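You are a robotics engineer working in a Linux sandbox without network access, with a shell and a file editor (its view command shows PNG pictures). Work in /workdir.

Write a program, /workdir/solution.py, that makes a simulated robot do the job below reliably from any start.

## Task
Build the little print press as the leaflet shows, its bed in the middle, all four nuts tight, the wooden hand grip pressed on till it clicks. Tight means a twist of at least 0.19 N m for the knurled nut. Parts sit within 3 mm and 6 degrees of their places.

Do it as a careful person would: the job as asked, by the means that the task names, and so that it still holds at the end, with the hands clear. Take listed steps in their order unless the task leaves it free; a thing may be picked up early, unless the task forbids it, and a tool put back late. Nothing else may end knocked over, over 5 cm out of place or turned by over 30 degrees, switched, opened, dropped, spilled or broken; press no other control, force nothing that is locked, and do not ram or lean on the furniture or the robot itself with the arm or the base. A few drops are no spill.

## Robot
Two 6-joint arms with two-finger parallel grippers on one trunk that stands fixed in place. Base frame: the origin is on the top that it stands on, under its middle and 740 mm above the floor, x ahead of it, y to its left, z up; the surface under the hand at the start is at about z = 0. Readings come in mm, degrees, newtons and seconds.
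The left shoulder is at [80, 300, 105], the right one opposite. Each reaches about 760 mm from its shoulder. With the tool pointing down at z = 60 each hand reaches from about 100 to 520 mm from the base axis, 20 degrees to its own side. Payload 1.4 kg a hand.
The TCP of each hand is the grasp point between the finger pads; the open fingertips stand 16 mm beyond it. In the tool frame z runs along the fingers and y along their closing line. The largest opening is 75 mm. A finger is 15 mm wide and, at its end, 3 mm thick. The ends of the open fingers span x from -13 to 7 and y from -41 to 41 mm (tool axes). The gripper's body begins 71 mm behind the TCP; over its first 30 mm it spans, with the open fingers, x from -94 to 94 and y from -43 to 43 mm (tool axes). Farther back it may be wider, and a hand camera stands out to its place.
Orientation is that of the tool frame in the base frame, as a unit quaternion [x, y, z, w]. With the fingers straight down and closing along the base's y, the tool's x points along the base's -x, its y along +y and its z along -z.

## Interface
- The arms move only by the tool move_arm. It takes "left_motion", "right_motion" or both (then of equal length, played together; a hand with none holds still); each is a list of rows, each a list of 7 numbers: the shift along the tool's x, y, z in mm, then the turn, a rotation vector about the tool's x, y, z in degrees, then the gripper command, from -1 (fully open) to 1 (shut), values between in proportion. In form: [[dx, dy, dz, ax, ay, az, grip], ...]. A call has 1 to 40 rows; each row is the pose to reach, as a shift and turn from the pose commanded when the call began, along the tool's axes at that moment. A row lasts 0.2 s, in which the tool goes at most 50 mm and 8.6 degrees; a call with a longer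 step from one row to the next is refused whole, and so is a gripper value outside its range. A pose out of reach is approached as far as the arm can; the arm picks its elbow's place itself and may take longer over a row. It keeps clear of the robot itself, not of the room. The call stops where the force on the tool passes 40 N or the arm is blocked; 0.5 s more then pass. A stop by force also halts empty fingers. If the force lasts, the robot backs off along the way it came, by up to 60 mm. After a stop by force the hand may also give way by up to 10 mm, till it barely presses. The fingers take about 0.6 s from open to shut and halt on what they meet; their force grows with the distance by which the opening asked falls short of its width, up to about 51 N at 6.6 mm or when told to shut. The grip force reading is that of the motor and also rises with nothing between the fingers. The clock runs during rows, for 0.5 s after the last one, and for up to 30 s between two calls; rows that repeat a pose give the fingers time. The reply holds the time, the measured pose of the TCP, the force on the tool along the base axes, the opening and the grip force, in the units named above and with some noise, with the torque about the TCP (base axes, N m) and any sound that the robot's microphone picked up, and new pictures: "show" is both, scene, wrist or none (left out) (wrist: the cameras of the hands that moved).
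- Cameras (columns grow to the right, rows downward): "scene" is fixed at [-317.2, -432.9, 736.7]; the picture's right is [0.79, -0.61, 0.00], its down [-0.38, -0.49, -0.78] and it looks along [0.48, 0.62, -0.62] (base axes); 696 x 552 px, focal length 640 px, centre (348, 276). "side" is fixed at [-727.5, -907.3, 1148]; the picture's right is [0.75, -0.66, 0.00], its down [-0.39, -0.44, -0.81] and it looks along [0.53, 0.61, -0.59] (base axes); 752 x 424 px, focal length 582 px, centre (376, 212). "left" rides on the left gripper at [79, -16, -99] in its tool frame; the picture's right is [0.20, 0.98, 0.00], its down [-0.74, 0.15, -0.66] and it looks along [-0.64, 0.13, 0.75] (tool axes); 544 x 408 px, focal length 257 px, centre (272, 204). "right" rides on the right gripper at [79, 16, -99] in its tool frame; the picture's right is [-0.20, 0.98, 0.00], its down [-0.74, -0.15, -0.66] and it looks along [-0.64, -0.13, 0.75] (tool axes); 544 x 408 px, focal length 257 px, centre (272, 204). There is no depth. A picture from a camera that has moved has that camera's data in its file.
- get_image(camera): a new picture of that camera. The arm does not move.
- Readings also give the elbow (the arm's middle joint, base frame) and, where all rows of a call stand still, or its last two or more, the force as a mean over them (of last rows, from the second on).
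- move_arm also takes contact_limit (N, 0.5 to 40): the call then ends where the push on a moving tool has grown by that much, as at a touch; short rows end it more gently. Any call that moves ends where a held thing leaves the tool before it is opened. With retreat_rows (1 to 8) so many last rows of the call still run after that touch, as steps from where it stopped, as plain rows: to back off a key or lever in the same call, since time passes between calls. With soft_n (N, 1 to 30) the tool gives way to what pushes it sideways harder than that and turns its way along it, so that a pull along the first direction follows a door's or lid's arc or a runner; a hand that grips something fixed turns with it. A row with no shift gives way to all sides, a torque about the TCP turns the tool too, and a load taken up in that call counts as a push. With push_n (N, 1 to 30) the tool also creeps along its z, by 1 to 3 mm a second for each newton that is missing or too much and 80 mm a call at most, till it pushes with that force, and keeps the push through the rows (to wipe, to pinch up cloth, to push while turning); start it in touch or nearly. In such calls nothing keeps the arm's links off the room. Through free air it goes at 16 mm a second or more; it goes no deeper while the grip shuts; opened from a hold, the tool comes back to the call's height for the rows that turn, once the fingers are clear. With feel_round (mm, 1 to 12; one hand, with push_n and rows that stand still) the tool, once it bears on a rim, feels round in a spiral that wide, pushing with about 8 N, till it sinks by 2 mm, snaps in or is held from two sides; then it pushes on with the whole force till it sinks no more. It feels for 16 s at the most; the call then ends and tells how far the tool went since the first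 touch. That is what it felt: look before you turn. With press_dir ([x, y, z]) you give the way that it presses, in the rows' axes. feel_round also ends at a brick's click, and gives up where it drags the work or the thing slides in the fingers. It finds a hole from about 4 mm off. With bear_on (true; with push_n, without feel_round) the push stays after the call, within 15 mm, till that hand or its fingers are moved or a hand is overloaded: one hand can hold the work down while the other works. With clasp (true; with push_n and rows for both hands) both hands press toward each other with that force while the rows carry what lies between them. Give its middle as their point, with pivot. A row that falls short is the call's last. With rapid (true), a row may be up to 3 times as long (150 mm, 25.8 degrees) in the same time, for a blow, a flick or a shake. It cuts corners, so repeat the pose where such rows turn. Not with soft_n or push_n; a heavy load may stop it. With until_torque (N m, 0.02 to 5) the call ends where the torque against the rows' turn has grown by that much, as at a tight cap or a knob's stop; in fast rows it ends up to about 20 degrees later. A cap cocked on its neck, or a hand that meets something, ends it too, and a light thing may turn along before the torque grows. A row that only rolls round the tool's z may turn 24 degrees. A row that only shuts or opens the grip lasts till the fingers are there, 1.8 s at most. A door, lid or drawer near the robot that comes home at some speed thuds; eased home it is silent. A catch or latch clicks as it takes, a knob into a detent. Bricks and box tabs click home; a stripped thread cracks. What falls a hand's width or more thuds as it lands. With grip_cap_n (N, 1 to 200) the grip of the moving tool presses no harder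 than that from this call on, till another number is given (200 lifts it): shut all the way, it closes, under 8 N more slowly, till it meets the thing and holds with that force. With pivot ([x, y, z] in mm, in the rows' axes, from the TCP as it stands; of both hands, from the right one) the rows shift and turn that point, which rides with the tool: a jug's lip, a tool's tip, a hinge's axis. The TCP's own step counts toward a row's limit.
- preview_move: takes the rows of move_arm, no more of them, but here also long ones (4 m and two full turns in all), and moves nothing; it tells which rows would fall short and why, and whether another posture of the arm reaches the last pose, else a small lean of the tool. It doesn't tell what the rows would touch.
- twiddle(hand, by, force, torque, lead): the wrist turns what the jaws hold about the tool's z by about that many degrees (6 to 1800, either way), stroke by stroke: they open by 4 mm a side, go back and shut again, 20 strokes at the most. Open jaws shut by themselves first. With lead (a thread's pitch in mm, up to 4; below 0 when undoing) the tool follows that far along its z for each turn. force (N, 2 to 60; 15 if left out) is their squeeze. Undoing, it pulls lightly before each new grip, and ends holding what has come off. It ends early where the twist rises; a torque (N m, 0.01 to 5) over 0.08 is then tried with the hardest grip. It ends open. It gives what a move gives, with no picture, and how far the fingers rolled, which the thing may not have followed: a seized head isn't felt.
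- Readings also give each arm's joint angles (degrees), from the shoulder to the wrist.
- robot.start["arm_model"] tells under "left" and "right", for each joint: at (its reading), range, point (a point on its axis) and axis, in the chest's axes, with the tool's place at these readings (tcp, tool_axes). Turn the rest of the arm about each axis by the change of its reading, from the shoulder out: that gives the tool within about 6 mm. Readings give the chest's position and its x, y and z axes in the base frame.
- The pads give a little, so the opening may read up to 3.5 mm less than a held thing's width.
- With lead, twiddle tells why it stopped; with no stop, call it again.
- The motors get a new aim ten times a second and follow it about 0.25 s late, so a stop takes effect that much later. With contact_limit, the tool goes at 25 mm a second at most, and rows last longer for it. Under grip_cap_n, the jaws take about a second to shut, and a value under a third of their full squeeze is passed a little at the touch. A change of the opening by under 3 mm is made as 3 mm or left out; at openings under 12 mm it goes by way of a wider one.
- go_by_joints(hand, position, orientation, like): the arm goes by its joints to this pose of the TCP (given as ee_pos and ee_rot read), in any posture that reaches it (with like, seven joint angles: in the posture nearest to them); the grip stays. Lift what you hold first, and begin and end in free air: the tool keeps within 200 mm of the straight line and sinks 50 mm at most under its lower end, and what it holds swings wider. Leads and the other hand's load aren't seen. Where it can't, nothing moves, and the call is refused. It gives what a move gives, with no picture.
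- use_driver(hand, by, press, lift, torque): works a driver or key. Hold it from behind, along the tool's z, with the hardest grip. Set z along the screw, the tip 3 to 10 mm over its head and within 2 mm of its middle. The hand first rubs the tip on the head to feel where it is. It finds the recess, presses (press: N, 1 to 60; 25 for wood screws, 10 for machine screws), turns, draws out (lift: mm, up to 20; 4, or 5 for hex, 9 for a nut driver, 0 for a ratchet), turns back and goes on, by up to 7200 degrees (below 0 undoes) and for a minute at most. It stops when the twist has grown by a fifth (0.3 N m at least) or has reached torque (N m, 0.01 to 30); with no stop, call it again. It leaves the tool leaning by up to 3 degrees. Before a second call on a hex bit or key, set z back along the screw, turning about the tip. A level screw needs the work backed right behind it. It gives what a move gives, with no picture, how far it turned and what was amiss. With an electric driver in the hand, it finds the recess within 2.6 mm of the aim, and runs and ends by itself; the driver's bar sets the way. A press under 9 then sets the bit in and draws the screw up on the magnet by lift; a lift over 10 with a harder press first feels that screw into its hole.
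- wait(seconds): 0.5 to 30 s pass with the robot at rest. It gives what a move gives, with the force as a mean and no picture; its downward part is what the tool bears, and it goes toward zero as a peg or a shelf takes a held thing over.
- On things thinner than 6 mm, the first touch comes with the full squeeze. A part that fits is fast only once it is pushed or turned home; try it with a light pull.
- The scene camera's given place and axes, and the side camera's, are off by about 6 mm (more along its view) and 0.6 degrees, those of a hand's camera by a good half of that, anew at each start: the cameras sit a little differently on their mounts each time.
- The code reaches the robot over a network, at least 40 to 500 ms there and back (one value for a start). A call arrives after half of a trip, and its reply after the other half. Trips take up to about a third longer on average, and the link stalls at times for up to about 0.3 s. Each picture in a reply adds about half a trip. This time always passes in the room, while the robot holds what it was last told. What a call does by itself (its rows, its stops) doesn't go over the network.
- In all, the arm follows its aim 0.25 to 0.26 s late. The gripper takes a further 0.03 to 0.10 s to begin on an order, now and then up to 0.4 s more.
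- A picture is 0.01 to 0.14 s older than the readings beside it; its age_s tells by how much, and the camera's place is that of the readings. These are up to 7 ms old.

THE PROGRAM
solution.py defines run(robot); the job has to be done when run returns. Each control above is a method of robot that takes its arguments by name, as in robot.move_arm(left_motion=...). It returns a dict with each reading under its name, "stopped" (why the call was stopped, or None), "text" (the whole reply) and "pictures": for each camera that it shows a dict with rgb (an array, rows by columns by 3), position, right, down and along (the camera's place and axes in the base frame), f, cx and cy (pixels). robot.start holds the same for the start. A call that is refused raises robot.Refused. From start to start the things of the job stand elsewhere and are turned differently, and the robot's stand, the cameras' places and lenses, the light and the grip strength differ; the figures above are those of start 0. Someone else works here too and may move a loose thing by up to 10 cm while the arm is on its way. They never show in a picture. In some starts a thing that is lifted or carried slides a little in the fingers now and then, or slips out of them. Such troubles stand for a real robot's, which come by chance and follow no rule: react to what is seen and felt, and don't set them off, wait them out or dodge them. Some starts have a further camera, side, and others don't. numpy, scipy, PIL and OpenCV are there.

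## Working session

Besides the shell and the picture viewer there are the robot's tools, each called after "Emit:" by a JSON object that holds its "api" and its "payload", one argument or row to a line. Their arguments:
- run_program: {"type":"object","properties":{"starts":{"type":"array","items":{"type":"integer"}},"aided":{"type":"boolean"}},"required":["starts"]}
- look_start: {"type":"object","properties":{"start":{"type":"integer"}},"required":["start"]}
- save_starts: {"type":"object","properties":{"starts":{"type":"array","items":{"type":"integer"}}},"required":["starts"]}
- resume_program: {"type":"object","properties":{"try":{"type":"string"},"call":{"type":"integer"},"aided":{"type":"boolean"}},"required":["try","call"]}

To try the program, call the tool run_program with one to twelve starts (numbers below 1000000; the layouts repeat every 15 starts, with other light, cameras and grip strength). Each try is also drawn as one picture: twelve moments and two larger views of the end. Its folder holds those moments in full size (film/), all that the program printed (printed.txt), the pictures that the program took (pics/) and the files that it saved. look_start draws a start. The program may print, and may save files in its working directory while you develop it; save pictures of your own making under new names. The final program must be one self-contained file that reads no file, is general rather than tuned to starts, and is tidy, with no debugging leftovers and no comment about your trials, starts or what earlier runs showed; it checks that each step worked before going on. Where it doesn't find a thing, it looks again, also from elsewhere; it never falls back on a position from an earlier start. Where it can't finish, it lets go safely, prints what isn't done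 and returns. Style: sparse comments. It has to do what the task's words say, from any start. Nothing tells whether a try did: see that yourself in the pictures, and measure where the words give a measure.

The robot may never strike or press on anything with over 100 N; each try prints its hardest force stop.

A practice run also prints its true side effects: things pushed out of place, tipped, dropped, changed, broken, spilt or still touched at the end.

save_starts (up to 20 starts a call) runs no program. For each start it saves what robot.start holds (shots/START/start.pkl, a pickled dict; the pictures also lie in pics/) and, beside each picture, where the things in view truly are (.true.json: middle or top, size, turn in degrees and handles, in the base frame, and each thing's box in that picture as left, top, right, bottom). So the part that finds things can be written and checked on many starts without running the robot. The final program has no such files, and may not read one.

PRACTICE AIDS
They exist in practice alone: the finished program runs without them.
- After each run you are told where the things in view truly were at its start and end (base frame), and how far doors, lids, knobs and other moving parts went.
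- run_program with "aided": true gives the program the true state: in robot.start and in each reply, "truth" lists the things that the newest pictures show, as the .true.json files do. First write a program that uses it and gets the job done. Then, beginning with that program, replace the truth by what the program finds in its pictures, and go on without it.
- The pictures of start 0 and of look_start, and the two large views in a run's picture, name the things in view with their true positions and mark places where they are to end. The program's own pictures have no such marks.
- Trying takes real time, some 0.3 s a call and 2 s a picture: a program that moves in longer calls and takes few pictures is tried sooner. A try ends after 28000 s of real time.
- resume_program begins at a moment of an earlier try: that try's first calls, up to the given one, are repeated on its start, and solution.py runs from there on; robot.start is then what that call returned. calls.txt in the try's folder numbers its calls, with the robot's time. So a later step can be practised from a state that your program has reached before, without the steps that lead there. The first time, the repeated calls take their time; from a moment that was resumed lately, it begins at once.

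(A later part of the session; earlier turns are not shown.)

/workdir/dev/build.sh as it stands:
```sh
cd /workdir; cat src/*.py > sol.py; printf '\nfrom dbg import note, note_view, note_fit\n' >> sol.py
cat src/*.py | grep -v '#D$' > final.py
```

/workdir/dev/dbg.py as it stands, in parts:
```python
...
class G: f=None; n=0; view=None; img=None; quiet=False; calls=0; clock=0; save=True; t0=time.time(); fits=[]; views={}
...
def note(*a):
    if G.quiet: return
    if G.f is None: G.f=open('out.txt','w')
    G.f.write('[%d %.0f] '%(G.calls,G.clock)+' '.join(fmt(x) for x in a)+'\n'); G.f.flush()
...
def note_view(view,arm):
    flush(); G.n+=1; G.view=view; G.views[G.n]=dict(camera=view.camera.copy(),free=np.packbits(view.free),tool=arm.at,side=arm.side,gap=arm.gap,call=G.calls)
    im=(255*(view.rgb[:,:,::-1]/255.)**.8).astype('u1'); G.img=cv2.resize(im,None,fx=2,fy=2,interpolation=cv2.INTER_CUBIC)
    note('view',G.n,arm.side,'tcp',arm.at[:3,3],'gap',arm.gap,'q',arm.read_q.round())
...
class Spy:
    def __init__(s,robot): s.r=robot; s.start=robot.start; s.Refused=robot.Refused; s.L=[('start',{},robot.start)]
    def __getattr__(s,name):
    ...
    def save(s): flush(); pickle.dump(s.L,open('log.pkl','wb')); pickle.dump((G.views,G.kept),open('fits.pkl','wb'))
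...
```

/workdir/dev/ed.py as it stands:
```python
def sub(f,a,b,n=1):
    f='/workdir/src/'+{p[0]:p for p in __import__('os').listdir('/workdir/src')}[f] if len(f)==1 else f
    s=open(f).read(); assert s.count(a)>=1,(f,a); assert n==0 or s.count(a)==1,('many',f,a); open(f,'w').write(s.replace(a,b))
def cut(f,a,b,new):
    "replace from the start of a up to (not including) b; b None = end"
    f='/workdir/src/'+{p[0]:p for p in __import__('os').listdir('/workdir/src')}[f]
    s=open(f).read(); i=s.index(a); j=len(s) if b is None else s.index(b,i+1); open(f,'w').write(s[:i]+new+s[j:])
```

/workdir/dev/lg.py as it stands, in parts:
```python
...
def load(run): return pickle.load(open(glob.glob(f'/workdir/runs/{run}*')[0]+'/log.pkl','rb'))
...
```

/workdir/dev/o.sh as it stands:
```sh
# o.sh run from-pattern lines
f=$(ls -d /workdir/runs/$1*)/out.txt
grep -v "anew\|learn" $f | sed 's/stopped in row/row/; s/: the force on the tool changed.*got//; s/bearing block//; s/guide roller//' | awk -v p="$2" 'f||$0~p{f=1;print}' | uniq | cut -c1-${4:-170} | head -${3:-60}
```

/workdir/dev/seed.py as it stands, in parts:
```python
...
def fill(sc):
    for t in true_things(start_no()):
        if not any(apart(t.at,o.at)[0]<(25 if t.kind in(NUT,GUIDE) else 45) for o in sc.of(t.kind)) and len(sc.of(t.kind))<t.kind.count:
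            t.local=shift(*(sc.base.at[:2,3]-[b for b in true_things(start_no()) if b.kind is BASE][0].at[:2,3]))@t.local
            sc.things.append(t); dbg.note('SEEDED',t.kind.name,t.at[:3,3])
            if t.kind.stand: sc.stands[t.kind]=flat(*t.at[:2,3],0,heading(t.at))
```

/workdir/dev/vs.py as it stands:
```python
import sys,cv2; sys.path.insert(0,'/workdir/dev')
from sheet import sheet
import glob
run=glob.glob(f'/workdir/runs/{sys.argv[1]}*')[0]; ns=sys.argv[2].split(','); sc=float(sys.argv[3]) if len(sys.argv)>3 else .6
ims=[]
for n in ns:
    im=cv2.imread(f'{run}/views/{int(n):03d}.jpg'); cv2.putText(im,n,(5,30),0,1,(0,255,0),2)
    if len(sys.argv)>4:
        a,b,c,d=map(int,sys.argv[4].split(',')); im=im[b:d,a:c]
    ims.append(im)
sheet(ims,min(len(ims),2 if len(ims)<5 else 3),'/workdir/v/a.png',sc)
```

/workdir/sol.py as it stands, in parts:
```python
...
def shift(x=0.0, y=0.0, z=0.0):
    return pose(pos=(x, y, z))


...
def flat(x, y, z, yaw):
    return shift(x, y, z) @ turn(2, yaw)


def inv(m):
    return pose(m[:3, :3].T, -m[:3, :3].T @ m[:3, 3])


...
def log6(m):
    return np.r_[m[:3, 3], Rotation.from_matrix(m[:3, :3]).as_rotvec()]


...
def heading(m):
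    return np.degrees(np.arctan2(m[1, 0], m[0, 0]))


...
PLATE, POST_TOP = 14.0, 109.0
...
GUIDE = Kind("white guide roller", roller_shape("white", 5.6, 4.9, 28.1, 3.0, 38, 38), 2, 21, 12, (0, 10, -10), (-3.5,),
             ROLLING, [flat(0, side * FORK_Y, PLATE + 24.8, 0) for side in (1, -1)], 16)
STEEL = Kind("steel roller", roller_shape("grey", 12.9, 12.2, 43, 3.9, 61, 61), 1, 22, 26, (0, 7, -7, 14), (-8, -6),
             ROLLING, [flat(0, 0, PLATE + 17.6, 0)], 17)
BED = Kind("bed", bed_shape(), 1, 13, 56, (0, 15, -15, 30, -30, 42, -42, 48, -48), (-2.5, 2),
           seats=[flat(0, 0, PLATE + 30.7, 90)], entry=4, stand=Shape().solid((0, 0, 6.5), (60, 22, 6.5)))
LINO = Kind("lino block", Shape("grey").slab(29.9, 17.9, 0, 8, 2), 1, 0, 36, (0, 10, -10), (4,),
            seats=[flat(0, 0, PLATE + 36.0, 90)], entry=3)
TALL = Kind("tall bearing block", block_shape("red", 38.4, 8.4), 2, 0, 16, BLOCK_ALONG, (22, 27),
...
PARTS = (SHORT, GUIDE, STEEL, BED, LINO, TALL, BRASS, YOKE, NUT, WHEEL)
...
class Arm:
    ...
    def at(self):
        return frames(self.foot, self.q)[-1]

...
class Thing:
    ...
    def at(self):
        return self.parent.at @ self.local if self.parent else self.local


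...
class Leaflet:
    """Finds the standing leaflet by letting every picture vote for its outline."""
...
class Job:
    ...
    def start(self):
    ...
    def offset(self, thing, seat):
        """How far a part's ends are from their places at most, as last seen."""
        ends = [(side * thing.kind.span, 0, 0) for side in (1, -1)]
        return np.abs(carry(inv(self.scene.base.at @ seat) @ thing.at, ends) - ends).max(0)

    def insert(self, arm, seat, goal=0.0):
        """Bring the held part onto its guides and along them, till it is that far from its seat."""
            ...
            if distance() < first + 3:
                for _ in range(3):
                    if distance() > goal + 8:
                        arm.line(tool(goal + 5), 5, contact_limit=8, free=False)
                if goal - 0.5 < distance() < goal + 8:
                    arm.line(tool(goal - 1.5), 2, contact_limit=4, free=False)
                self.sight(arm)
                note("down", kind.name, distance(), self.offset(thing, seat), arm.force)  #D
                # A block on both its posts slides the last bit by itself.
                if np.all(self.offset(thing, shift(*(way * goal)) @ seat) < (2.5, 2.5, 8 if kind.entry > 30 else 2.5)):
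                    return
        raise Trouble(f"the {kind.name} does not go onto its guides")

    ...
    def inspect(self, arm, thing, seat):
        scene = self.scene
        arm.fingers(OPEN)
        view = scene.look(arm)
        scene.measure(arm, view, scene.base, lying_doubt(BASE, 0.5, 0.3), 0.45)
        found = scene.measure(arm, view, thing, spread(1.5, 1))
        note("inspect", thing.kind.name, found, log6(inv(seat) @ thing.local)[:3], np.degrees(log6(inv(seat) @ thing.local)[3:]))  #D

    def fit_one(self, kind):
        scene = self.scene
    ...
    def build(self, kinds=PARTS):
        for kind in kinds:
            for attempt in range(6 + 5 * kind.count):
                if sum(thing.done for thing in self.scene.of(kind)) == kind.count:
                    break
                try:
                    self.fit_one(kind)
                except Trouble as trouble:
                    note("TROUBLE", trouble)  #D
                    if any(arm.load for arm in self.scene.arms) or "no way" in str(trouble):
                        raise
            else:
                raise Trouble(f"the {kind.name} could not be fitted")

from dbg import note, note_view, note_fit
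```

Emit:
{"api": "run_program", "payload": {
  "starts": [3,4]
}}

```text
start 3: the program ran to its end; ended at 540 s after 327 calls; force stops 0; side effects: none; picture: runs/014_start3/film.png
truly, at the start (base frame, mm): press base middle [330.0, 34.0, 55.0], turned -3.0 degrees; short bearing block middle [178.0, 31.0, 11.0], turned -22.0 degrees; short bearing block middle [465.0, 311.0, 11.0], turned -144.0 degrees; tall bearing block middle [272.0, 474.0, 19.0], turned 133.0 degrees; tall bearing block middle [455.0, 40.0, 19.0], turned -180.0 degrees; yoke middle [172.0, 271.0, 10.0], turned 127.0 degrees; yoke middle [169.0, 438.0, 10.0], turned 156.0 degrees; plain steel roller middle [225.0, -215.0, 22.0], turned 90.0 degrees; brass drive roller middle [285.0, -225.0, 22.0], turned 90.0 degrees; white guide roller middle [361.0, -203.0, 11.0], turned 42.0 degrees; white guide roller middle [390.0, -215.0, 21.0], turned 90.0 degrees; press bed middle [370.0, 310.0, 17.0], turned 0.0 degrees; lino block middle [143.0, 128.0, 4.0], turned 167.0 degrees; knurled nut middle [443.0, -386.0, 8.0], turned 100.0 degrees; knurled nut middle [387.0, -328.0, 8.0], turned -69.0 degrees; knurled nut middle [168.0, -147.0, 8.0], turned 129.0 degrees
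truly, at the end (base frame, mm): press base middle [330.0, 34.0, 55.0], turned -3.0 degrees; short bearing block middle [382.0, 31.0, 25.0], turned -3.0 degrees; short bearing block middle [277.0, 38.0, 25.0], turned 177.0 degrees; tall bearing block middle [272.0, 474.0, 19.0], turned 133.0 degrees; tall bearing block middle [455.0, 40.0, 19.0], turned -180.0 degrees; yoke middle [172.0, 271.0, 10.0], turned 127.0 degrees; yoke middle [169.0, 438.0, 10.0], turned 156.0 degrees; plain steel roller middle [329.0, 35.0, 31.0], turned -15.0 degrees; brass drive roller middle [285.0, -225.0, 22.0], turned 90.0 degrees; white guide roller middle [334.0, 99.0, 38.0], turned 87.0 degrees; white guide roller middle [327.0, -30.0, 38.0], turned -93.0 degrees; press bed middle [329.0, 34.0, 48.0], turned 177.0 degrees; lino block middle [143.0, 128.0, 4.0], turned 167.0 degrees; knurled nut middle [443.0, -386.0, 8.0], turned 100.0 degrees; knurled nut middle [387.0, -328.0, 8.0], turned -69.0 degrees; knurled nut middle [168.0, -147.0, 8.0], turned 129.0 degrees
 way to take the {kind.name} to its place")
sol.Trouble: no way to take the lino block to its place

start 4: the program ran to its end; ended at 646 s after 344 calls; force stops 0; side effects: none; picture: runs/014_start4/film.png
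truly, at the start (base frame, mm): press base middle [300.0, 113.0, 55.0], turned -89.0 degrees; short bearing block middle [166.0, 216.0, 11.0], turned 22.0 degrees; short bearing block middle [406.0, 293.0, 11.0], turned 176.0 degrees; tall bearing block middle [82.0, 515.0, 19.0], turned 112.0 degrees; tall bearing block middle [205.0, 463.0, 19.0], turned 173.0 degrees; yoke middle [186.0, 361.0, 10.0], turned 66.0 degrees; yoke middle [445.0, 436.0, 10.0], turned -173.0 degrees; plain steel roller middle [225.0, -65.0, 22.0], turned 90.0 degrees; brass drive roller middle [285.0, -75.0, 22.0], turned 90.0 degrees; white guide roller middle [326.0, -79.0, 11.0], turned -50.0 degrees; white guide roller middle [366.0, -59.0, 11.0], turned 4.0 degrees; press bed middle [376.0, 458.0, 17.0], turned 1.0 degrees; lino block middle [243.0, 261.0, 4.0], turned 99.0 degrees; knurled nut middle [157.0, 81.0, 8.0], turned -75.0 degrees; knurled nut middle [500.0, -274.0, 8.0], turned -81.0 degrees; knurled nut middle [72.0, -50.0, 8.0], turned 65.0 degrees
truly, at the end (base frame, mm): press base middle [300.0, 113.0, 55.0], turned -89.0 degrees; short bearing block middle [300.0, 165.0, 25.0], turned 91.0 degrees; short bearing block middle [301.0, 61.0, 25.0], turned 91.0 degrees; tall bearing block middle [82.0, 515.0, 19.0], turned 112.0 degrees; tall bearing block middle [205.0, 463.0, 19.0], turned 173.0 degrees; yoke middle [186.0, 361.0, 10.0], turned 66.0 degrees; yoke middle [445.0, 436.0, 10.0], turned -173.0 degrees; plain steel roller middle [301.0, 113.0, 31.0], turned 169.0 degrees; brass drive roller middle [285.0, -75.0, 22.0], turned 90.0 degrees; white guide roller middle [365.0, 114.0, 38.0], turned 1.0 degrees; white guide roller middle [236.0, 113.0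, 38.0], turned -180.0 degrees; press bed middle [301.0, 112.0, 48.0], turned -89.0 degrees; lino block middle [243.0, 261.0, 4.0], turned 99.0 degrees; knurled nut middle [500.0, -274.0, 8.0], turned -81.0 degrees; knurled nut middle [72.0, -50.0, 8.0], turned 65.0 degrees; knurled nut middle [371.0, -236.0, 8.0], turned -140.0 degrees
 way to take the {kind.name} to its place")
sol.Trouble: no way to take the lino block to its place
```

```bash
cd /workdir; for s in 3 4; do sh dev/o.sh 014_start$s "THING" 600 | grep -v "measure\|view\|stop\|THING\|File\|~~\|  self\." | cut -c1-130| head -70; done
```

```text
[62 126] SEEDED tall  [269.63 476.46   0.  ]
[62 126] SEEDED yoke [166.63 440.46   0.  ]
[62 126] SEEDED yoke [169.63 273.46   0.  ]
[62 126] SEEDED hand grip [ 238.63 -373.04   35.  ]
[62 126] PLAN short  right cost 1.97 from [173.56  35.08   0.02] to [275.69  39.03  13.95] grip [ 5.41  0.   27.4 ] 15.00 True
[70 145] grip short  gap 0.00 off [-0.24  0.5   0.54]
[72 149] TROUBLE the fingers missed the short 
[72 149] PLAN short  left cost 1.97 from [172.28  35.71   0.02] to [273.9   40.43  13.9 ] grip [ 5.41  0.   27.4 ] 15.00 True
[76 160] PLAN short  left cost 1.97 from [459.85 315.63  -0.02] to [273.86  40.39  13.9 ] grip [ 5.41  0.   27.4 ] 15.00 True
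[84 175] grip short  gap 15.40 off [0.27 0.86 0.91]
[95 191] peck short  miss 0.60 dist 87.67 aim 88.00 [ 1.2  0.  -1.2]
[99 198] down short  0.49 [0.68 0.3  0.67] [0.1 0.3 0.5]
[104 206] inspect short  True [-0.09  0.3  -0.29] [ 0.23 -0.01 -0.21]
[117 232] found short  [86.51  1.93  0.  ] 65.17 again
[117 232] PLAN short  left cost 2.58 from [86.51  1.93  0.  ] to [378.19  35.46  13.66] grip [-22.43   0.    27.08] 40.00 True
[126 252] grip short  gap 15.10 off [-0.04 -0.67  0.02]
[136 266] peck short  miss 0.44 dist 92.32 aim 88.00 [ 0.8  0.1 -0.4]
[145 275] peck short  miss 0.98 dist 89.17 aim 88.00 [ 0.6 -0.2  0.2]
[149 282] down short  1.24 [0.31 0.88 1.31] [ 0.2 -1.6  0.6]
[154 290] inspect short  True [ 0.12 -0.17  0.24] [ 0.78  0.03 -0.15]
[154 290] PLAN white  right cost 0.11 from [ 389.18 -211.43   21.18] to [323.57 -28.17  38.75] grip [-2.59  0.   13.9 ] 15.00 True
[162 308] grip white  gap 10.50 off [-1.5  -2.02  1.13]
[176 329] peck white  miss 0.89 dist 10.17 aim 9 [ 0.4 -0.1  0.6]
[180 332] down white  1.04 [0.02 0.26 1.64] [-0.2 -0.4  3.6]
[185 340] inspect white  True [0.58 0.17 0.04] [0.   0.25 0.25]
[185 340] PLAN white  right cost 2.51 from [ 361.57 -198.1     6.11] to [330.26 101.87  39.08] grip [-3.75  0.   14.14] 22.00 True
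[192 354] grip white  gap 10.50 off [ 1.07 -0.15 -0.33]
[206 376] peck white  miss 1.26 dist 10.81 aim 9 [0.8 2.3 0.3]
[210 380] down white  2.36 [0.58 0.26 3.21] [-0.4  1.4  0.7]
[219 390] peck white  miss 0.85 dist 12.12 aim 9 [-0.4 -0.1  1.2]
[228 399] peck white  miss 0.75 dist 10.82 aim 9 [1.1 1.4 0.6]
[232 402] down white  1.01 [0.12 0.34 1.51] [-0.8 -0.4  0.2]
[237 410] inspect white  True [ 0.45 -0.41  0.15] [-0.    0.2  -0.07]
[237 410] PLAN steel roller right cost 0.76 from [ 220.12 -230.94   13.11] to [326.96  37.5   31.49] grip [-3.75  0.    9.64] 22.0
[245 425] grip steel roller gap 25.10 off [ 0.08 -2.45 -0.38]
[249 433] grip no longer fits [-5.36  0.34 11.35]
[258 445] peck steel roller miss 0.63 dist 17.32 aim 10 [-0.4  1.5 -1.3]
[265 451] peck steel roller miss 0.54 dist 18.25 aim 10 [-1.2 -0.1 -1.2]
[271 457] peck steel roller miss 0.49 dist 17.08 aim 10 [0.5 0.5 1.8]
[279 465] peck steel roller miss 0.21 dist 14.05 aim 10 [ 0.9  0.8 -3.2]
[286 473] peck steel roller miss 0.44 dist 11.01 aim 10 [-0.8  0.4 -3.1]
[290 477] down steel roller 0.14 [0.22 0.81 0.17] [-0.8  0.3 -0.8]
[295 485] inspect steel roller True [-0.12  0.18 -0.56] [-0.    0.38 -0.94]
[295 485] PLAN bed left cost 5.04 from [364.41 316.48  13.14] to [327.    37.49  44.67] grip [33.42  0.   14.25] -20.00 True
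[304 504] grip bed gap 55.60 off [-0.46 -0.42  0.86]
[319 530] peck bed miss 1.36 dist 0.21 aim -1.50 [0.5 0.3 2.3]
[322 532] down bed 0.26 [0.34 0.71 0.62] [-0.3  0.2  1.4]
[327 540] inspect bed True [-0.28  0.71  0.08] [ 0.56 -0.09  0.03]
[327 540] TROUBLE no way to take the lino block to its place
[327 540] Traceback (most recent call last):
    job.build(PARTS[:8])
    raise Trouble(f"no way to take the {kind.name} to its place")
sol.Trouble: no way to take the lino block to its place

[62 136] SEEDED tall  [ 82.5  513.38   0.  ]
[62 136] SEEDED tall  [205.5  461.38   0.  ]
[62 136] SEEDED yoke [186.5  359.38   0.  ]
[62 136] PLAN short  left cost 1.97 from [409.8  286.68  -0.  ] to [300.19  59.38  14.32] grip [ 5.41  0.   27.4 ] 15.00 True
[70 156] grip short  gap 15.20 off [0.68 0.49 0.13]
[74 165] grip no longer fits [10.04 -0.03 25.87]
[79 173] peck short  miss 0.55 dist 87.43 aim 88.00 [ 0.9 -1.1  0.1]
[83 182] down short  0.61 [0.05 0.76 0.96] [ 0.8  0.2 -0.4]
[88 191] inspect short  True [-0.34  0.6   0.06] [-0.04 -0.02  0.05]
[88 191] PLAN short  right cost 0.87 from [169.74 217.48   0.02] to [160. 150.   0.] grip [-5.    0.   27.61] 30.00 False
[97 214] grip short  gap 15.60 off [-0.21  0.19 -0.45]
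[106 231] PLAN short  left cost 1.97 from [159.56 150.98   0.  ] to [301.11 163.13  14.24] grip [ 5.41  0.   27.4 ] 15.00 True
[115 254] grip short  gap 15.20 off [ 0.19 -0.07  0.19]
[125 274] peck short  miss 0.50 dist 87.39 aim 88.00 [ 0.  -0.3  0.1]
[129 282] down short  0.18 [0.67 0.7  0.43] [-1.  -0.3 -0.7]
[134 292] inspect short  True [ 0.21 -0.27  0.15] [ 0.65 -0.07  0.01]
[134 292] PLAN white  right cost 1.53 from [362.71 -66.62  11.7 ] to [237.5 110.7  39.6] grip [-3.75  0.   14.14] 22.00 True
[138 304] found white  [327.18 -83.81  10.97] 85.38 again
[142 312] grip white  gap 10.60 off [-0.33  0.17  0.69]
[152 332] peck white  miss 0.60 dist 7.79 aim 9 [0.6 1.4 0.5]
[155 336] down white  2.75 [0.44 0.31 4.38] [ 0.  -0.8  0.4]
[164 349] peck white  miss 1.44 dist 11.62 aim 9 [ 0.2 -0.2  2. ]
[168 354] down white  1.85 [0.09 0.84 3.64] [-0.1 -1.8  0.5]
[175 364] peck white  miss 0.60 dist 11.15 aim 9 [ 1.5 -0.7  1.6]
[179 369] down white  2.54 [0.05 0.57 4.46] [0.5 0.1 1.7]
[188 382] peck white  miss 1.16 dist 11.31 aim 9 [1.  0.1 2.1]
[192 386] down white  1.53 [0.37 0.68 2.96] [ 0.  -0.5  2.1]
[198 396] peck white  miss 0.39 dist 10.38 aim 9 [-0.4  0.4  0.2]
[202 400] down white  2.55 [0.18 0.82 4.12] [0.3 0.1 1.5]
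[211 413] peck white  miss 0.56 dist 9.74 aim 9 [1.1 1.  1.8]
[215 418] down white  1.97 [0.21 0.3  3.92] [0.9 0.6 2.3]
[223 430] peck white  miss 0.31 dist 13.89 aim 9 [-1.3 -0.6  1. ]
[229 438] peck white  miss 0.61 dist 10.60 aim 9 [-0.7 -2.   3. ]
[233 442] down white  3.19 [1.01 0.44 5.94] [0.2 0.1 3.4]
[242 456] peck white  miss 1.51 dist 11.40 aim 9 [0.3 0.6 2.9]
[246 460] down white  1.77 [0.23 0.74 3.85] [ 0.  -0.7 -0.2]
[253 471] peck white  miss 0.23 dist 11.60 aim 9 [0.2 0.  0.6]
[257 476] down white  1.01 [0.27 0.35 1.84] [0.6 0.4 1.8]
[262 485] inspect white  True [ 0.34 -0.32  0.21] [ 0.    0.12 -0.11]
[262 485] PLAN white  right cost 3.98 from [327.18 -83.81  10.97] to [365.77 110.84  37.74] grip [ 5.    0.   14.11] 30.00 True
[268 499] grip white  gap 10.60 off [-1.12  0.33  0.67]
[278 516] peck white  miss 0.63 dist 8.87 aim 9 [-0.1  0.5  0.6]
[282 521] down white  0.67 [0.74 0.14 1.19] [-1.9 -2.7 -0.4]
[287 530] inspect white  True [0.26 0.22 0.27] [-0.   -0.05  0.02]
[287 530] PLAN steel roller left cost 0.40 from [224.54 -68.34  22.39] to [300.72 108.43  29.84] grip [-3.75  0.    9.64] 22.00 Tr
[294 550] grip steel roller gap 25.10 off [ 0.11 -0.34  0.8 ]
[304 569] peck steel roller miss 0.39 dist 10.33 aim 10 [-0.9  0.5 -3.6]
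[308 574] down steel roller -0.25 [0.41 0.85 0.46] [-0.1  0.8 -0.3]
[313 584] inspect steel roller True [-0.34  0.1  -0.3 ] [ 0.    0.04 -0.01]
[313 584] PLAN bed left cost 4.02 from [385.78 451.43  13.23] to [301.97 109.25  44.06] grip [-48.43   0.    14.58] 40.00 True
[322 607] grip bed gap 55.50 off [0.01 0.3  0.38]
[336 633] peck bed miss 0.84 dist 0.12 aim -1.50 [-0.8  1.2  1.9]
[339 636] down bed 0.72 [0.74 0.84 1.08] [-0.2 -1.   2.1]
[344 645] inspect bed True [-0.05 -0.75  0.11] [ 0.01 -0.02 -0.03]
[344 645] TROUBLE no way to take the lino block to its place
[344 645] Traceback (most recent call last):
    job.build(PARTS[:8])
    raise Trouble(f"no way to take the {kind.name} to its place")
sol.Trouble: no way to take the lino block to its place
```

```bash
cd /workdir; python - <<'E'
import sys; sys.path.insert(0,'dev')
from ed import *
sub('b','PLATE + 24.8, 0) for side in (1, -1)], 16','PLATE + 24.2, 0) for side in (1, -1)], 16.5')
sub('b','PLATE + 17.6, 0)], 17','PLATE + 17.2, 0)], 17.5')
sub('b','PLATE + 30.7, 90)], entry=4','PLATE + 30.2, 90)], entry=4.5')
sub('b','(0, 10, -10), (4,),\n            seats=[flat(0, 0, PLATE + 36.0, 90)]','(0, 10, -10), (4.5,),\n            seats=[flat(0, 0, PLATE + 35.7, 90)]')
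sub('h','''                # A block on both its posts slides the last bit by itself.
                if np.all(self.offset(thing, shift(*(way * goal)) @ seat) < (2.5, 2.5, 8 if kind.entry > 30 else 2.5)):
''','''                # A part that is well within its guides slides the last bit by itself.
                if np.all(self.offset(thing, shift(*(way * goal)) @ seat) < (2.5, 2.5, np.clip(kind.entry / 2.5, 2.2, 8))):
''')
sub('h','''np.degrees(log6(inv(seat) @ thing.local)[3:]))  #D
''','''np.degrees(log6(inv(seat) @ thing.local)[3:]))  #D
        thing.local = seat
''')
sub('h','''                try:
                    self.fit_one(kind)
''','''                note_state(self)  #D
                try:
                    self.fit_one(kind)
''')
E
cat >> dev/dbg.py <<'E'
def _consts():
    import sol
    return {k.name:k for k in (sol.BASE,sol.FINGERS)+sol.PARTS}
def note_state(job):
    if G.quiet: return
    C=_consts(); ids={id(v):k for k,v in C.items()}; ids[id(job.robot)]='robot'
    class P(pickle.Pickler):
        def persistent_id(s,o): return ids.get(id(o))
    os.makedirs('states',exist_ok=True); lf=job.scene.leaflet; poses,lf.poses=lf.poses,None
    P(open('states/%d.pkl'%G.calls,'wb')).dump(job); lf.poses=poses
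def load_state(path,robot):
    import sol
    C=_consts(); C['robot']=robot
    class U(pickle.Unpickler):
        def persistent_load(s,k): return C[k]
    job=U(open(path,'rb')).load(); sc=job.scene; sc.leaflet.poses=sol.Leaflet().poses
    for a in sc.arms: slot=sc.slots[a.side]; a.errors=sc.state[slot[0]:slot[-1]+1]
    G.calls=int(os.path.basename(path)[:-4]); return job
E
sed -i 's/import note, note_view, note_fit/import note, note_view, note_fit, note_state/' dev/build.sh
sed -i "s/gap=arm.gap,call=G.calls)/gap=arm.gap,call=len(G.spy.L)-1)/; s/def __init__(s,robot): s.r=robot;/def __init__(s,robot): G.spy=s; s.r=robot;/" dev/dbg.py
cat > solution.py <<'E'
import sys; sys.path[:0]=['/workdir','/workdir/dev']
import traceback, dbg, seed, exp
from sol import *
def run(robot):
    spy=dbg.Spy(robot)
    try:
        if robot.start['clock']>1: exp.resumed(dbg.load_state(open('/workdir/dev/resume.txt').read().strip(),spy))
        else: exp.fresh(spy)
    except Exception:
        dbg.note(traceback.format_exc()); print(traceback.format_exc()[-100:])
    finally: spy.save()
E
cat > dev/exp.py <<'E'
import dbg,seed
from sol import *
def fresh(spy):
    job=Job(spy); job.start()
    for t in job.scene.things: dbg.note('THING',t.kind.name,t.at[:3,3],heading(t.at),t.sure)
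    seed.fill(job.scene); resumed(job)
def resumed(job):
    job.build(PARTS[:8]); dbg.note_state(job)
E
cat > dev/e.sh <<'E'
# e.sh run [from] [lines]: events only
sh /workdir/dev/o.sh $1 "${2:-PLAN}" 5000 | grep -v "measure\|view\|stop\|THING\|File\|~~\|  self\.\|\^^" | sed 's/ grip \[.*\] / p/' | cut -c1-${4:-120}| head -${3:-70}
E
sh dev/build.sh
```

```text
(no output)
```

Emit:
{"api": "run_program", "payload": {
  "starts": [3,4]
}}

```text
start 3: the program ran to its end; ended at 625 s after 432 calls; force stops 0; side effects: pp block is still touched; picture: runs/015_start3/film.png
truly, at the start (base frame, mm): press base middle [330.0, 34.0, 55.0], turned -3.0 degrees; short bearing block middle [178.0, 31.0, 11.0], turned -22.0 degrees; short bearing block middle [465.0, 311.0, 11.0], turned -144.0 degrees; tall bearing block middle [272.0, 474.0, 19.0], turned 133.0 degrees; tall bearing block middle [455.0, 40.0, 19.0], turned -180.0 degrees; yoke middle [172.0, 271.0, 10.0], turned 127.0 degrees; yoke middle [169.0, 438.0, 10.0], turned 156.0 degrees; plain steel roller middle [225.0, -215.0, 22.0], turned 90.0 degrees; brass drive roller middle [285.0, -225.0, 22.0], turned 90.0 degrees; white guide roller middle [361.0, -203.0, 11.0], turned 42.0 degrees; white guide roller middle [390.0, -215.0, 21.0], turned 90.0 degrees; press bed middle [370.0, 310.0, 17.0], turned 0.0 degrees; lino block middle [143.0, 128.0, 4.0], turned 167.0 degrees; knurled nut middle [443.0, -386.0, 8.0], turned 100.0 degrees; knurled nut middle [387.0, -328.0, 8.0], turned -69.0 degrees; knurled nut middle [168.0, -147.0, 8.0], turned 129.0 degrees
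truly, at the end (base frame, mm): press base middle [330.0, 34.0, 55.0], turned -3.0 degrees; short bearing block middle [279.0, 37.0, 25.0], turned -3.0 degrees; short bearing block middle [382.0, 31.0, 25.0], turned 177.0 degrees; tall bearing block middle [272.0, 474.0, 19.0], turned 133.0 degrees; tall bearing block middle [455.0, 40.0, 19.0], turned -180.0 degrees; yoke middle [172.0, 271.0, 10.0], turned 127.0 degrees; yoke middle [169.0, 438.0, 10.0], turned 156.0 degrees; plain steel roller middle [331.0, 33.0, 31.0], turned 163.0 degrees; brass drive roller middle [285.0, -225.0, 22.0], turned 90.0 degrees; white guide roller middle [334.0, 99.0, 38.0], turned 87.0 degrees; white guide roller middle [326.0, -30.0, 38.0], turned 88.0 degrees; press bed middle [331.0, 34.0, 48.0], turned -3.0 degrees; lino block middle [328.0, 46.0, 59.0], turned 174.0 degrees; knurled nut middle [443.0, -386.0, 8.0], turned 100.0 degrees; knurled nut middle [387.0, -328.0, 8.0], turned -69.0 degrees; knurled nut middle [168.0, -147.0, 8.0], turned 129.0 degrees
e {kind.name} does not go onto its guides")
sol.Trouble: the lino block does not go onto its guides

start 4: the program ran to its end; ended at 1545 s after 708 calls; force stops 0; side effects: pp yoke1 is still touched; picture: runs/015_start4/film.png
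truly, at the start (base frame, mm): press base middle [300.0, 113.0, 55.0], turned -89.0 degrees; short bearing block middle [166.0, 216.0, 11.0], turned 22.0 degrees; short bearing block middle [406.0, 293.0, 11.0], turned 176.0 degrees; tall bearing block middle [82.0, 515.0, 19.0], turned 112.0 degrees; tall bearing block middle [205.0, 463.0, 19.0], turned 173.0 degrees; yoke middle [186.0, 361.0, 10.0], turned 66.0 degrees; yoke middle [445.0, 436.0, 10.0], turned -173.0 degrees; plain steel roller middle [225.0, -65.0, 22.0], turned 90.0 degrees; brass drive roller middle [285.0, -75.0, 22.0], turned 90.0 degrees; white guide roller middle [326.0, -79.0, 11.0], turned -50.0 degrees; white guide roller middle [366.0, -59.0, 11.0], turned 4.0 degrees; press bed middle [376.0, 458.0, 17.0], turned 1.0 degrees; lino block middle [243.0, 261.0, 4.0], turned 99.0 degrees; knurled nut middle [157.0, 81.0, 8.0], turned -75.0 degrees; knurled nut middle [500.0, -274.0, 8.0], turned -81.0 degrees; knurled nut middle [72.0, -50.0, 8.0], turned 65.0 degrees
truly, at the end (base frame, mm): press base middle [300.0, 113.0, 55.0], turned -89.0 degrees; short bearing block middle [301.0, 60.0, 25.0], turned -89.0 degrees; short bearing block middle [300.0, 165.0, 25.0], turned 91.0 degrees; tall bearing block middle [300.0, 61.0, 55.0], turned 91.0 degrees; tall bearing block middle [299.0, 165.0, 55.0], turned 91.0 degrees; yoke middle [299.0, 165.0, 85.0], turned 91.0 degrees; yoke middle [155.0, -1.0, 43.0], turned 64.0 degrees; plain steel roller middle [300.0, 113.0, 31.0], turned -64.0 degrees; brass drive roller middle [300.0, 104.0, 70.0], turned -59.0 degrees; white guide roller middle [365.0, 113.0, 38.0], turned 1.0 degrees; white guide roller middle [235.0, 112.0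, 38.0], turned 1.0 degrees; press bed middle [302.0, 113.0, 48.0], turned -89.0 degrees; lino block middle [301.0, 112.0, 53.0], turned 91.0 degrees; knurled nut middle [500.0, -274.0, 8.0], turned -81.0 degrees; knurled nut middle [72.0, -50.0, 8.0], turned 65.0 degrees; knurled nut middle [371.0, -236.0, 8.0], turned -140.0 degrees
ng.kind.name} cannot be made out in the hand")
sol.Trouble: the yoke cannot be made out in the hand
```

```bash
cd /workdir; for s in 3 4; do sh dev/e.sh 015_start$s "PLAN lino" 45; done
```

```text
[249 426] PLAN lino block left cost 2.36 from [135.99 130.03  -0.01] to [329.31  34.36  50.01] p15.00 True
[257 445] grip lino block gap 34.80 off [-1.06 -0.35 -0.22]
[270 463] peck lino block miss 0.65 dist 3.67 aim -1.50 [ 0.7 -0.1  2.1]
[277 470] peck lino block miss 0.54 dist 4.32 aim -1.50 [-1.4  0.3 -0.5]
[285 478] peck lino block miss 0.39 dist 3.32 aim -1.50 [ 1.4 -1.1  2. ]
[294 487] peck lino block miss 0.97 dist 3.57 aim -1.50 [0.6 0.5 1.1]
[300 493] peck lino block miss 0.28 dist 2.53 aim -1.50 [-0.3 -0.5  2.7]
[309 501] peck lino block miss 0.65 dist 2.90 aim -1.50 [0.2 0.  1.9]
[316 508] peck lino block miss 0.48 dist 3.15 aim -1.50 [-1.4  0.2 -0.1]
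[321 514] peck lino block miss 0.60 dist 2.92 aim -1.50 [-0.5  0.6 -0.2]
[326 519] peck lino block miss 0.61 dist 1.90 aim -1.50 [-2.   0.5 -1.1]
[334 527] peck lino block miss 0.31 dist 3.00 aim -1.50 [-0.8 -0.1  0.8]
[343 536] peck lino block miss 0.71 dist 3.41 aim -1.50 [-0.3 -0.4 -1. ]
[352 544] peck lino block miss 0.89 dist 3.00 aim -1.50 [-1.8  0.3 -0.4]
[358 551] peck lino block miss 0.56 dist 3.00 aim -1.50 [-1.8  0.5 -1.1]
[367 560] peck lino block miss 0.63 dist 2.91 aim -1.50 [-0.9  0.  -0.3]
[373 566] peck lino block miss 0.62 dist 2.77 aim -1.50 [-0.5  0.1 -0.9]
[380 573] peck lino block miss 0.52 dist 2.99 aim -1.50 [-1.3  0.2  1.4]
[389 581] peck lino block miss 1.28 dist 3.30 aim -1.50 [-0.7  0.2  0.2]
[394 586] peck lino block miss 0.57 dist 3.29 aim -1.50 [-1.  -0.1  0.9]
[400 592] peck lino block miss 0.49 dist 2.71 aim -1.50 [-1.1  1.  -0.4]
[409 601] peck lino block miss 0.94 dist 2.94 aim -1.50 [-1.2  0.2  0.2]
[414 606] peck lino block miss 0.60 dist 3.66 aim -1.50 [-1.2  0.7 -0.5]
[420 612] peck lino block miss 0.52 dist 2.93 aim -1.50 [-0.7 -0.7  1.8]
[426 618] peck lino block miss 0.41 dist 2.96 aim -1.50 [-0.8  0.9 -1.9]
[432 625] peck lino block miss 0.50 dist 3.09 aim -1.50 [ 0.  -0.3  2. ]
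[432 625] TROUBLE the lino block does not go onto its guides
[432 625] Traceback (most recent call last):
    else: exp.fresh(spy)
    seed.fill(job.scene); resumed(job)
    job.build(PARTS[:8]); dbg.note_state(job)
    raise Trouble(f"the {kind.name} does not go onto its guides")
sol.Trouble: the lino block does not go onto its guides

[237 475] PLAN lino block left cost 2.33 from [249.55 259.37  -0.02] to [305.48 110.34  49.2 ] p15.00 True
[245 491] grip lino block gap 35.00 off [-0.19  0.07  0.53]
[255 509] peck lino block miss 0.40 dist 2.14 aim -1.50 [0.2 0.1 1.6]
[264 521] peck lino block miss 0.65 dist 1.15 aim -1.50 [-0.6  0.9  0.2]
[267 524] down lino block -0.73 [1.53 0.64 1.15] [-0.4  0.  -0.8]
[272 533] inspect lino block True [ 0.99 -0.39 -0.83] [-0.02 -0.12  0.46]
[272 533] PLAN tall  left cost 0.11 from [216.02 460.65  -0.01] to [305.8  162.3   35.63] p15.00 True
[278 547] grip tall  gap 15.60 off [-0.91 -0.29  0.11]
[288 565] peck tall  miss 0.56 dist 65.74 aim 66.00 [-0.5  0.7 -1.5]
[292 573] down tall  1.28 [0.66 0.47 1.37] [ 0.2 -0.4  0. ]
[297 582] inspect tall  True [-0.11  0.78 -0.08] [ 0.02 -0.19  0.07]
[297 582] PLAN tall  left cost 0.40 from [ 94.12 515.06   0.02] to [304.94  58.27  36.04] p22.00 True
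[303 597] grip tall  gap 15.60 off [-0.58  0.09 -0.17]
[316 624] peck tall  miss 0.30 dist 72.51 aim 66.00 [0.1 0.1 0.5]
[322 632] peck tall  miss 0.44 dist 65.13 aim 66.00 [ 1.1 -0.2 -0.9]
[326 639] down tall  0.16 [0.32 0.88 0.36] [0.3 0.  1.1]
[331 648] inspect tall  True [-0.18  0.59 -0.14] [-0.07 -0.17 -0.03]
[331 648] PLAN brass roller right cost 1.20 from [285.37 -65.82  21.6 ] to [305.49 110.58  70.05] p30.00 True
[338 666] grip brass roller gap 25.10 off [ 0.22 -0.03 -0.28]
[350 687] peck brass roller miss 0.54 dist 11.61 aim 10.50 [ 1.8 -0.5 -4. ]
[354 692] down brass roller 1.40 [1.79 0.98 1.84] [ 0.  -0.5 -4.2]
[359 700] inspect brass roller True [-0.46 -1.    0.57] [ 0.    0.16 -0.12]
[359 700] PLAN yoke left cost 0.74 from [195.12 360.05   0.01] to [304.75 162.32  74.1 ] p15.00 True
[367 720] grip yoke gap 15.20 off [-0.55  0.46 -0.25]
[369 725] SOUND ['heard: thud']
[369 725] TROUBLE the yoke is not in the hand
[369 725] PLAN yoke left cost 1.23 from [456.63 431.05  -0.01] to [304.76 162.31  74.1 ] p22.00 True
[377 741] grip yoke gap 15.20 off [ 0.74 -0.59  0.44]
[379 747] SOUND ['heard: thud']
[379 747] TROUBLE the yoke is not in the hand
[382 752] found yoke [274.36 332.43  -0.01] 166.52 again
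[382 752] PLAN yoke left cost 0.74 from [274.36 332.43  -0.01] to [304.13  58.31  74.24] p15.00 True
[390 766] grip yoke gap 15.60 off [-0.64 -0.5   0.33]
[391 768] TROUBLE the yoke is not in the hand
[394 773] PLAN yoke left cost 0.74 from [274.99 331.87  -0.01] to [304.84 162.26  74.14] p15.00 True
[400 784] grip yoke gap 15.60 off [-0.31 -0.44  0.47]
[411 802] peck yoke miss 0.27 dist 28.77 aim 27.50 [ 0.5 -0.1 -1.4]
[415 807] down yoke 0.36 [1.09 0.61 0.38] [1.3 0.  1.7]
[420 815] inspect yoke True [-0.87  0.37  0.46] [-0.7   0.13  0.08]
[471 933] TROUBLE no yoke found
[521 1065] TROUBLE no yoke found
[555 1145] found hand p-91.77 again
[569 1182] TROUBLE no yoke found
[619 1311] TROUBLE no yoke found
[671 1437] TROUBLE no yoke found
```

```bash
cd /workdir; ls; wc -l src/* dev/*.py; cat dev/build.sh
```

```text
__pycache__
dev
final.py
pics
runs
shots
sol.py
solution.py
src
start0
v
   204 src/a_geom.py
   135 src/b_parts.py
   217 src/c_vision.py
   175 src/d_body.py
   134 src/e_arm.py
   276 src/f_scene.py
   172 src/g_plan.py
   233 src/h_job.py
    30 dev/col.py
    55 dev/dbg.py
     7 dev/ed.py
     8 dev/exp.py
    48 dev/fake.py
   113 dev/fit0.py
    41 dev/kin.py
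    32 dev/lg.py
    14 dev/m2.py
    14 dev/m3.py
    21 dev/m4.py
    26 dev/m5.py
    31 dev/m6.py
    34 dev/m7.py
    27 dev/m8.py
    24 dev/m9.py
    35 dev/mbase.py
    46 dev/meas.py
    12 dev/plot.py
    67 dev/rob.py
    22 dev/seed.py
     9 dev/sheet.py
    24 dev/show.py
     7 dev/t1.py
    11 dev/t2.py
    16 dev/t3.py
     9 dev/t4.py
    14 dev/t5.py
    20 dev/t6.py
    13 dev/top.py
     7 dev/truth.py
    11 dev/vs.py
  2394 total
cd /workdir; cat src/*.py > sol.py; printf '\nfrom dbg import note, note_view, note_fit, note_state\n' >> sol.py
cat src/*.py | grep -v '#D$' > final.py
```

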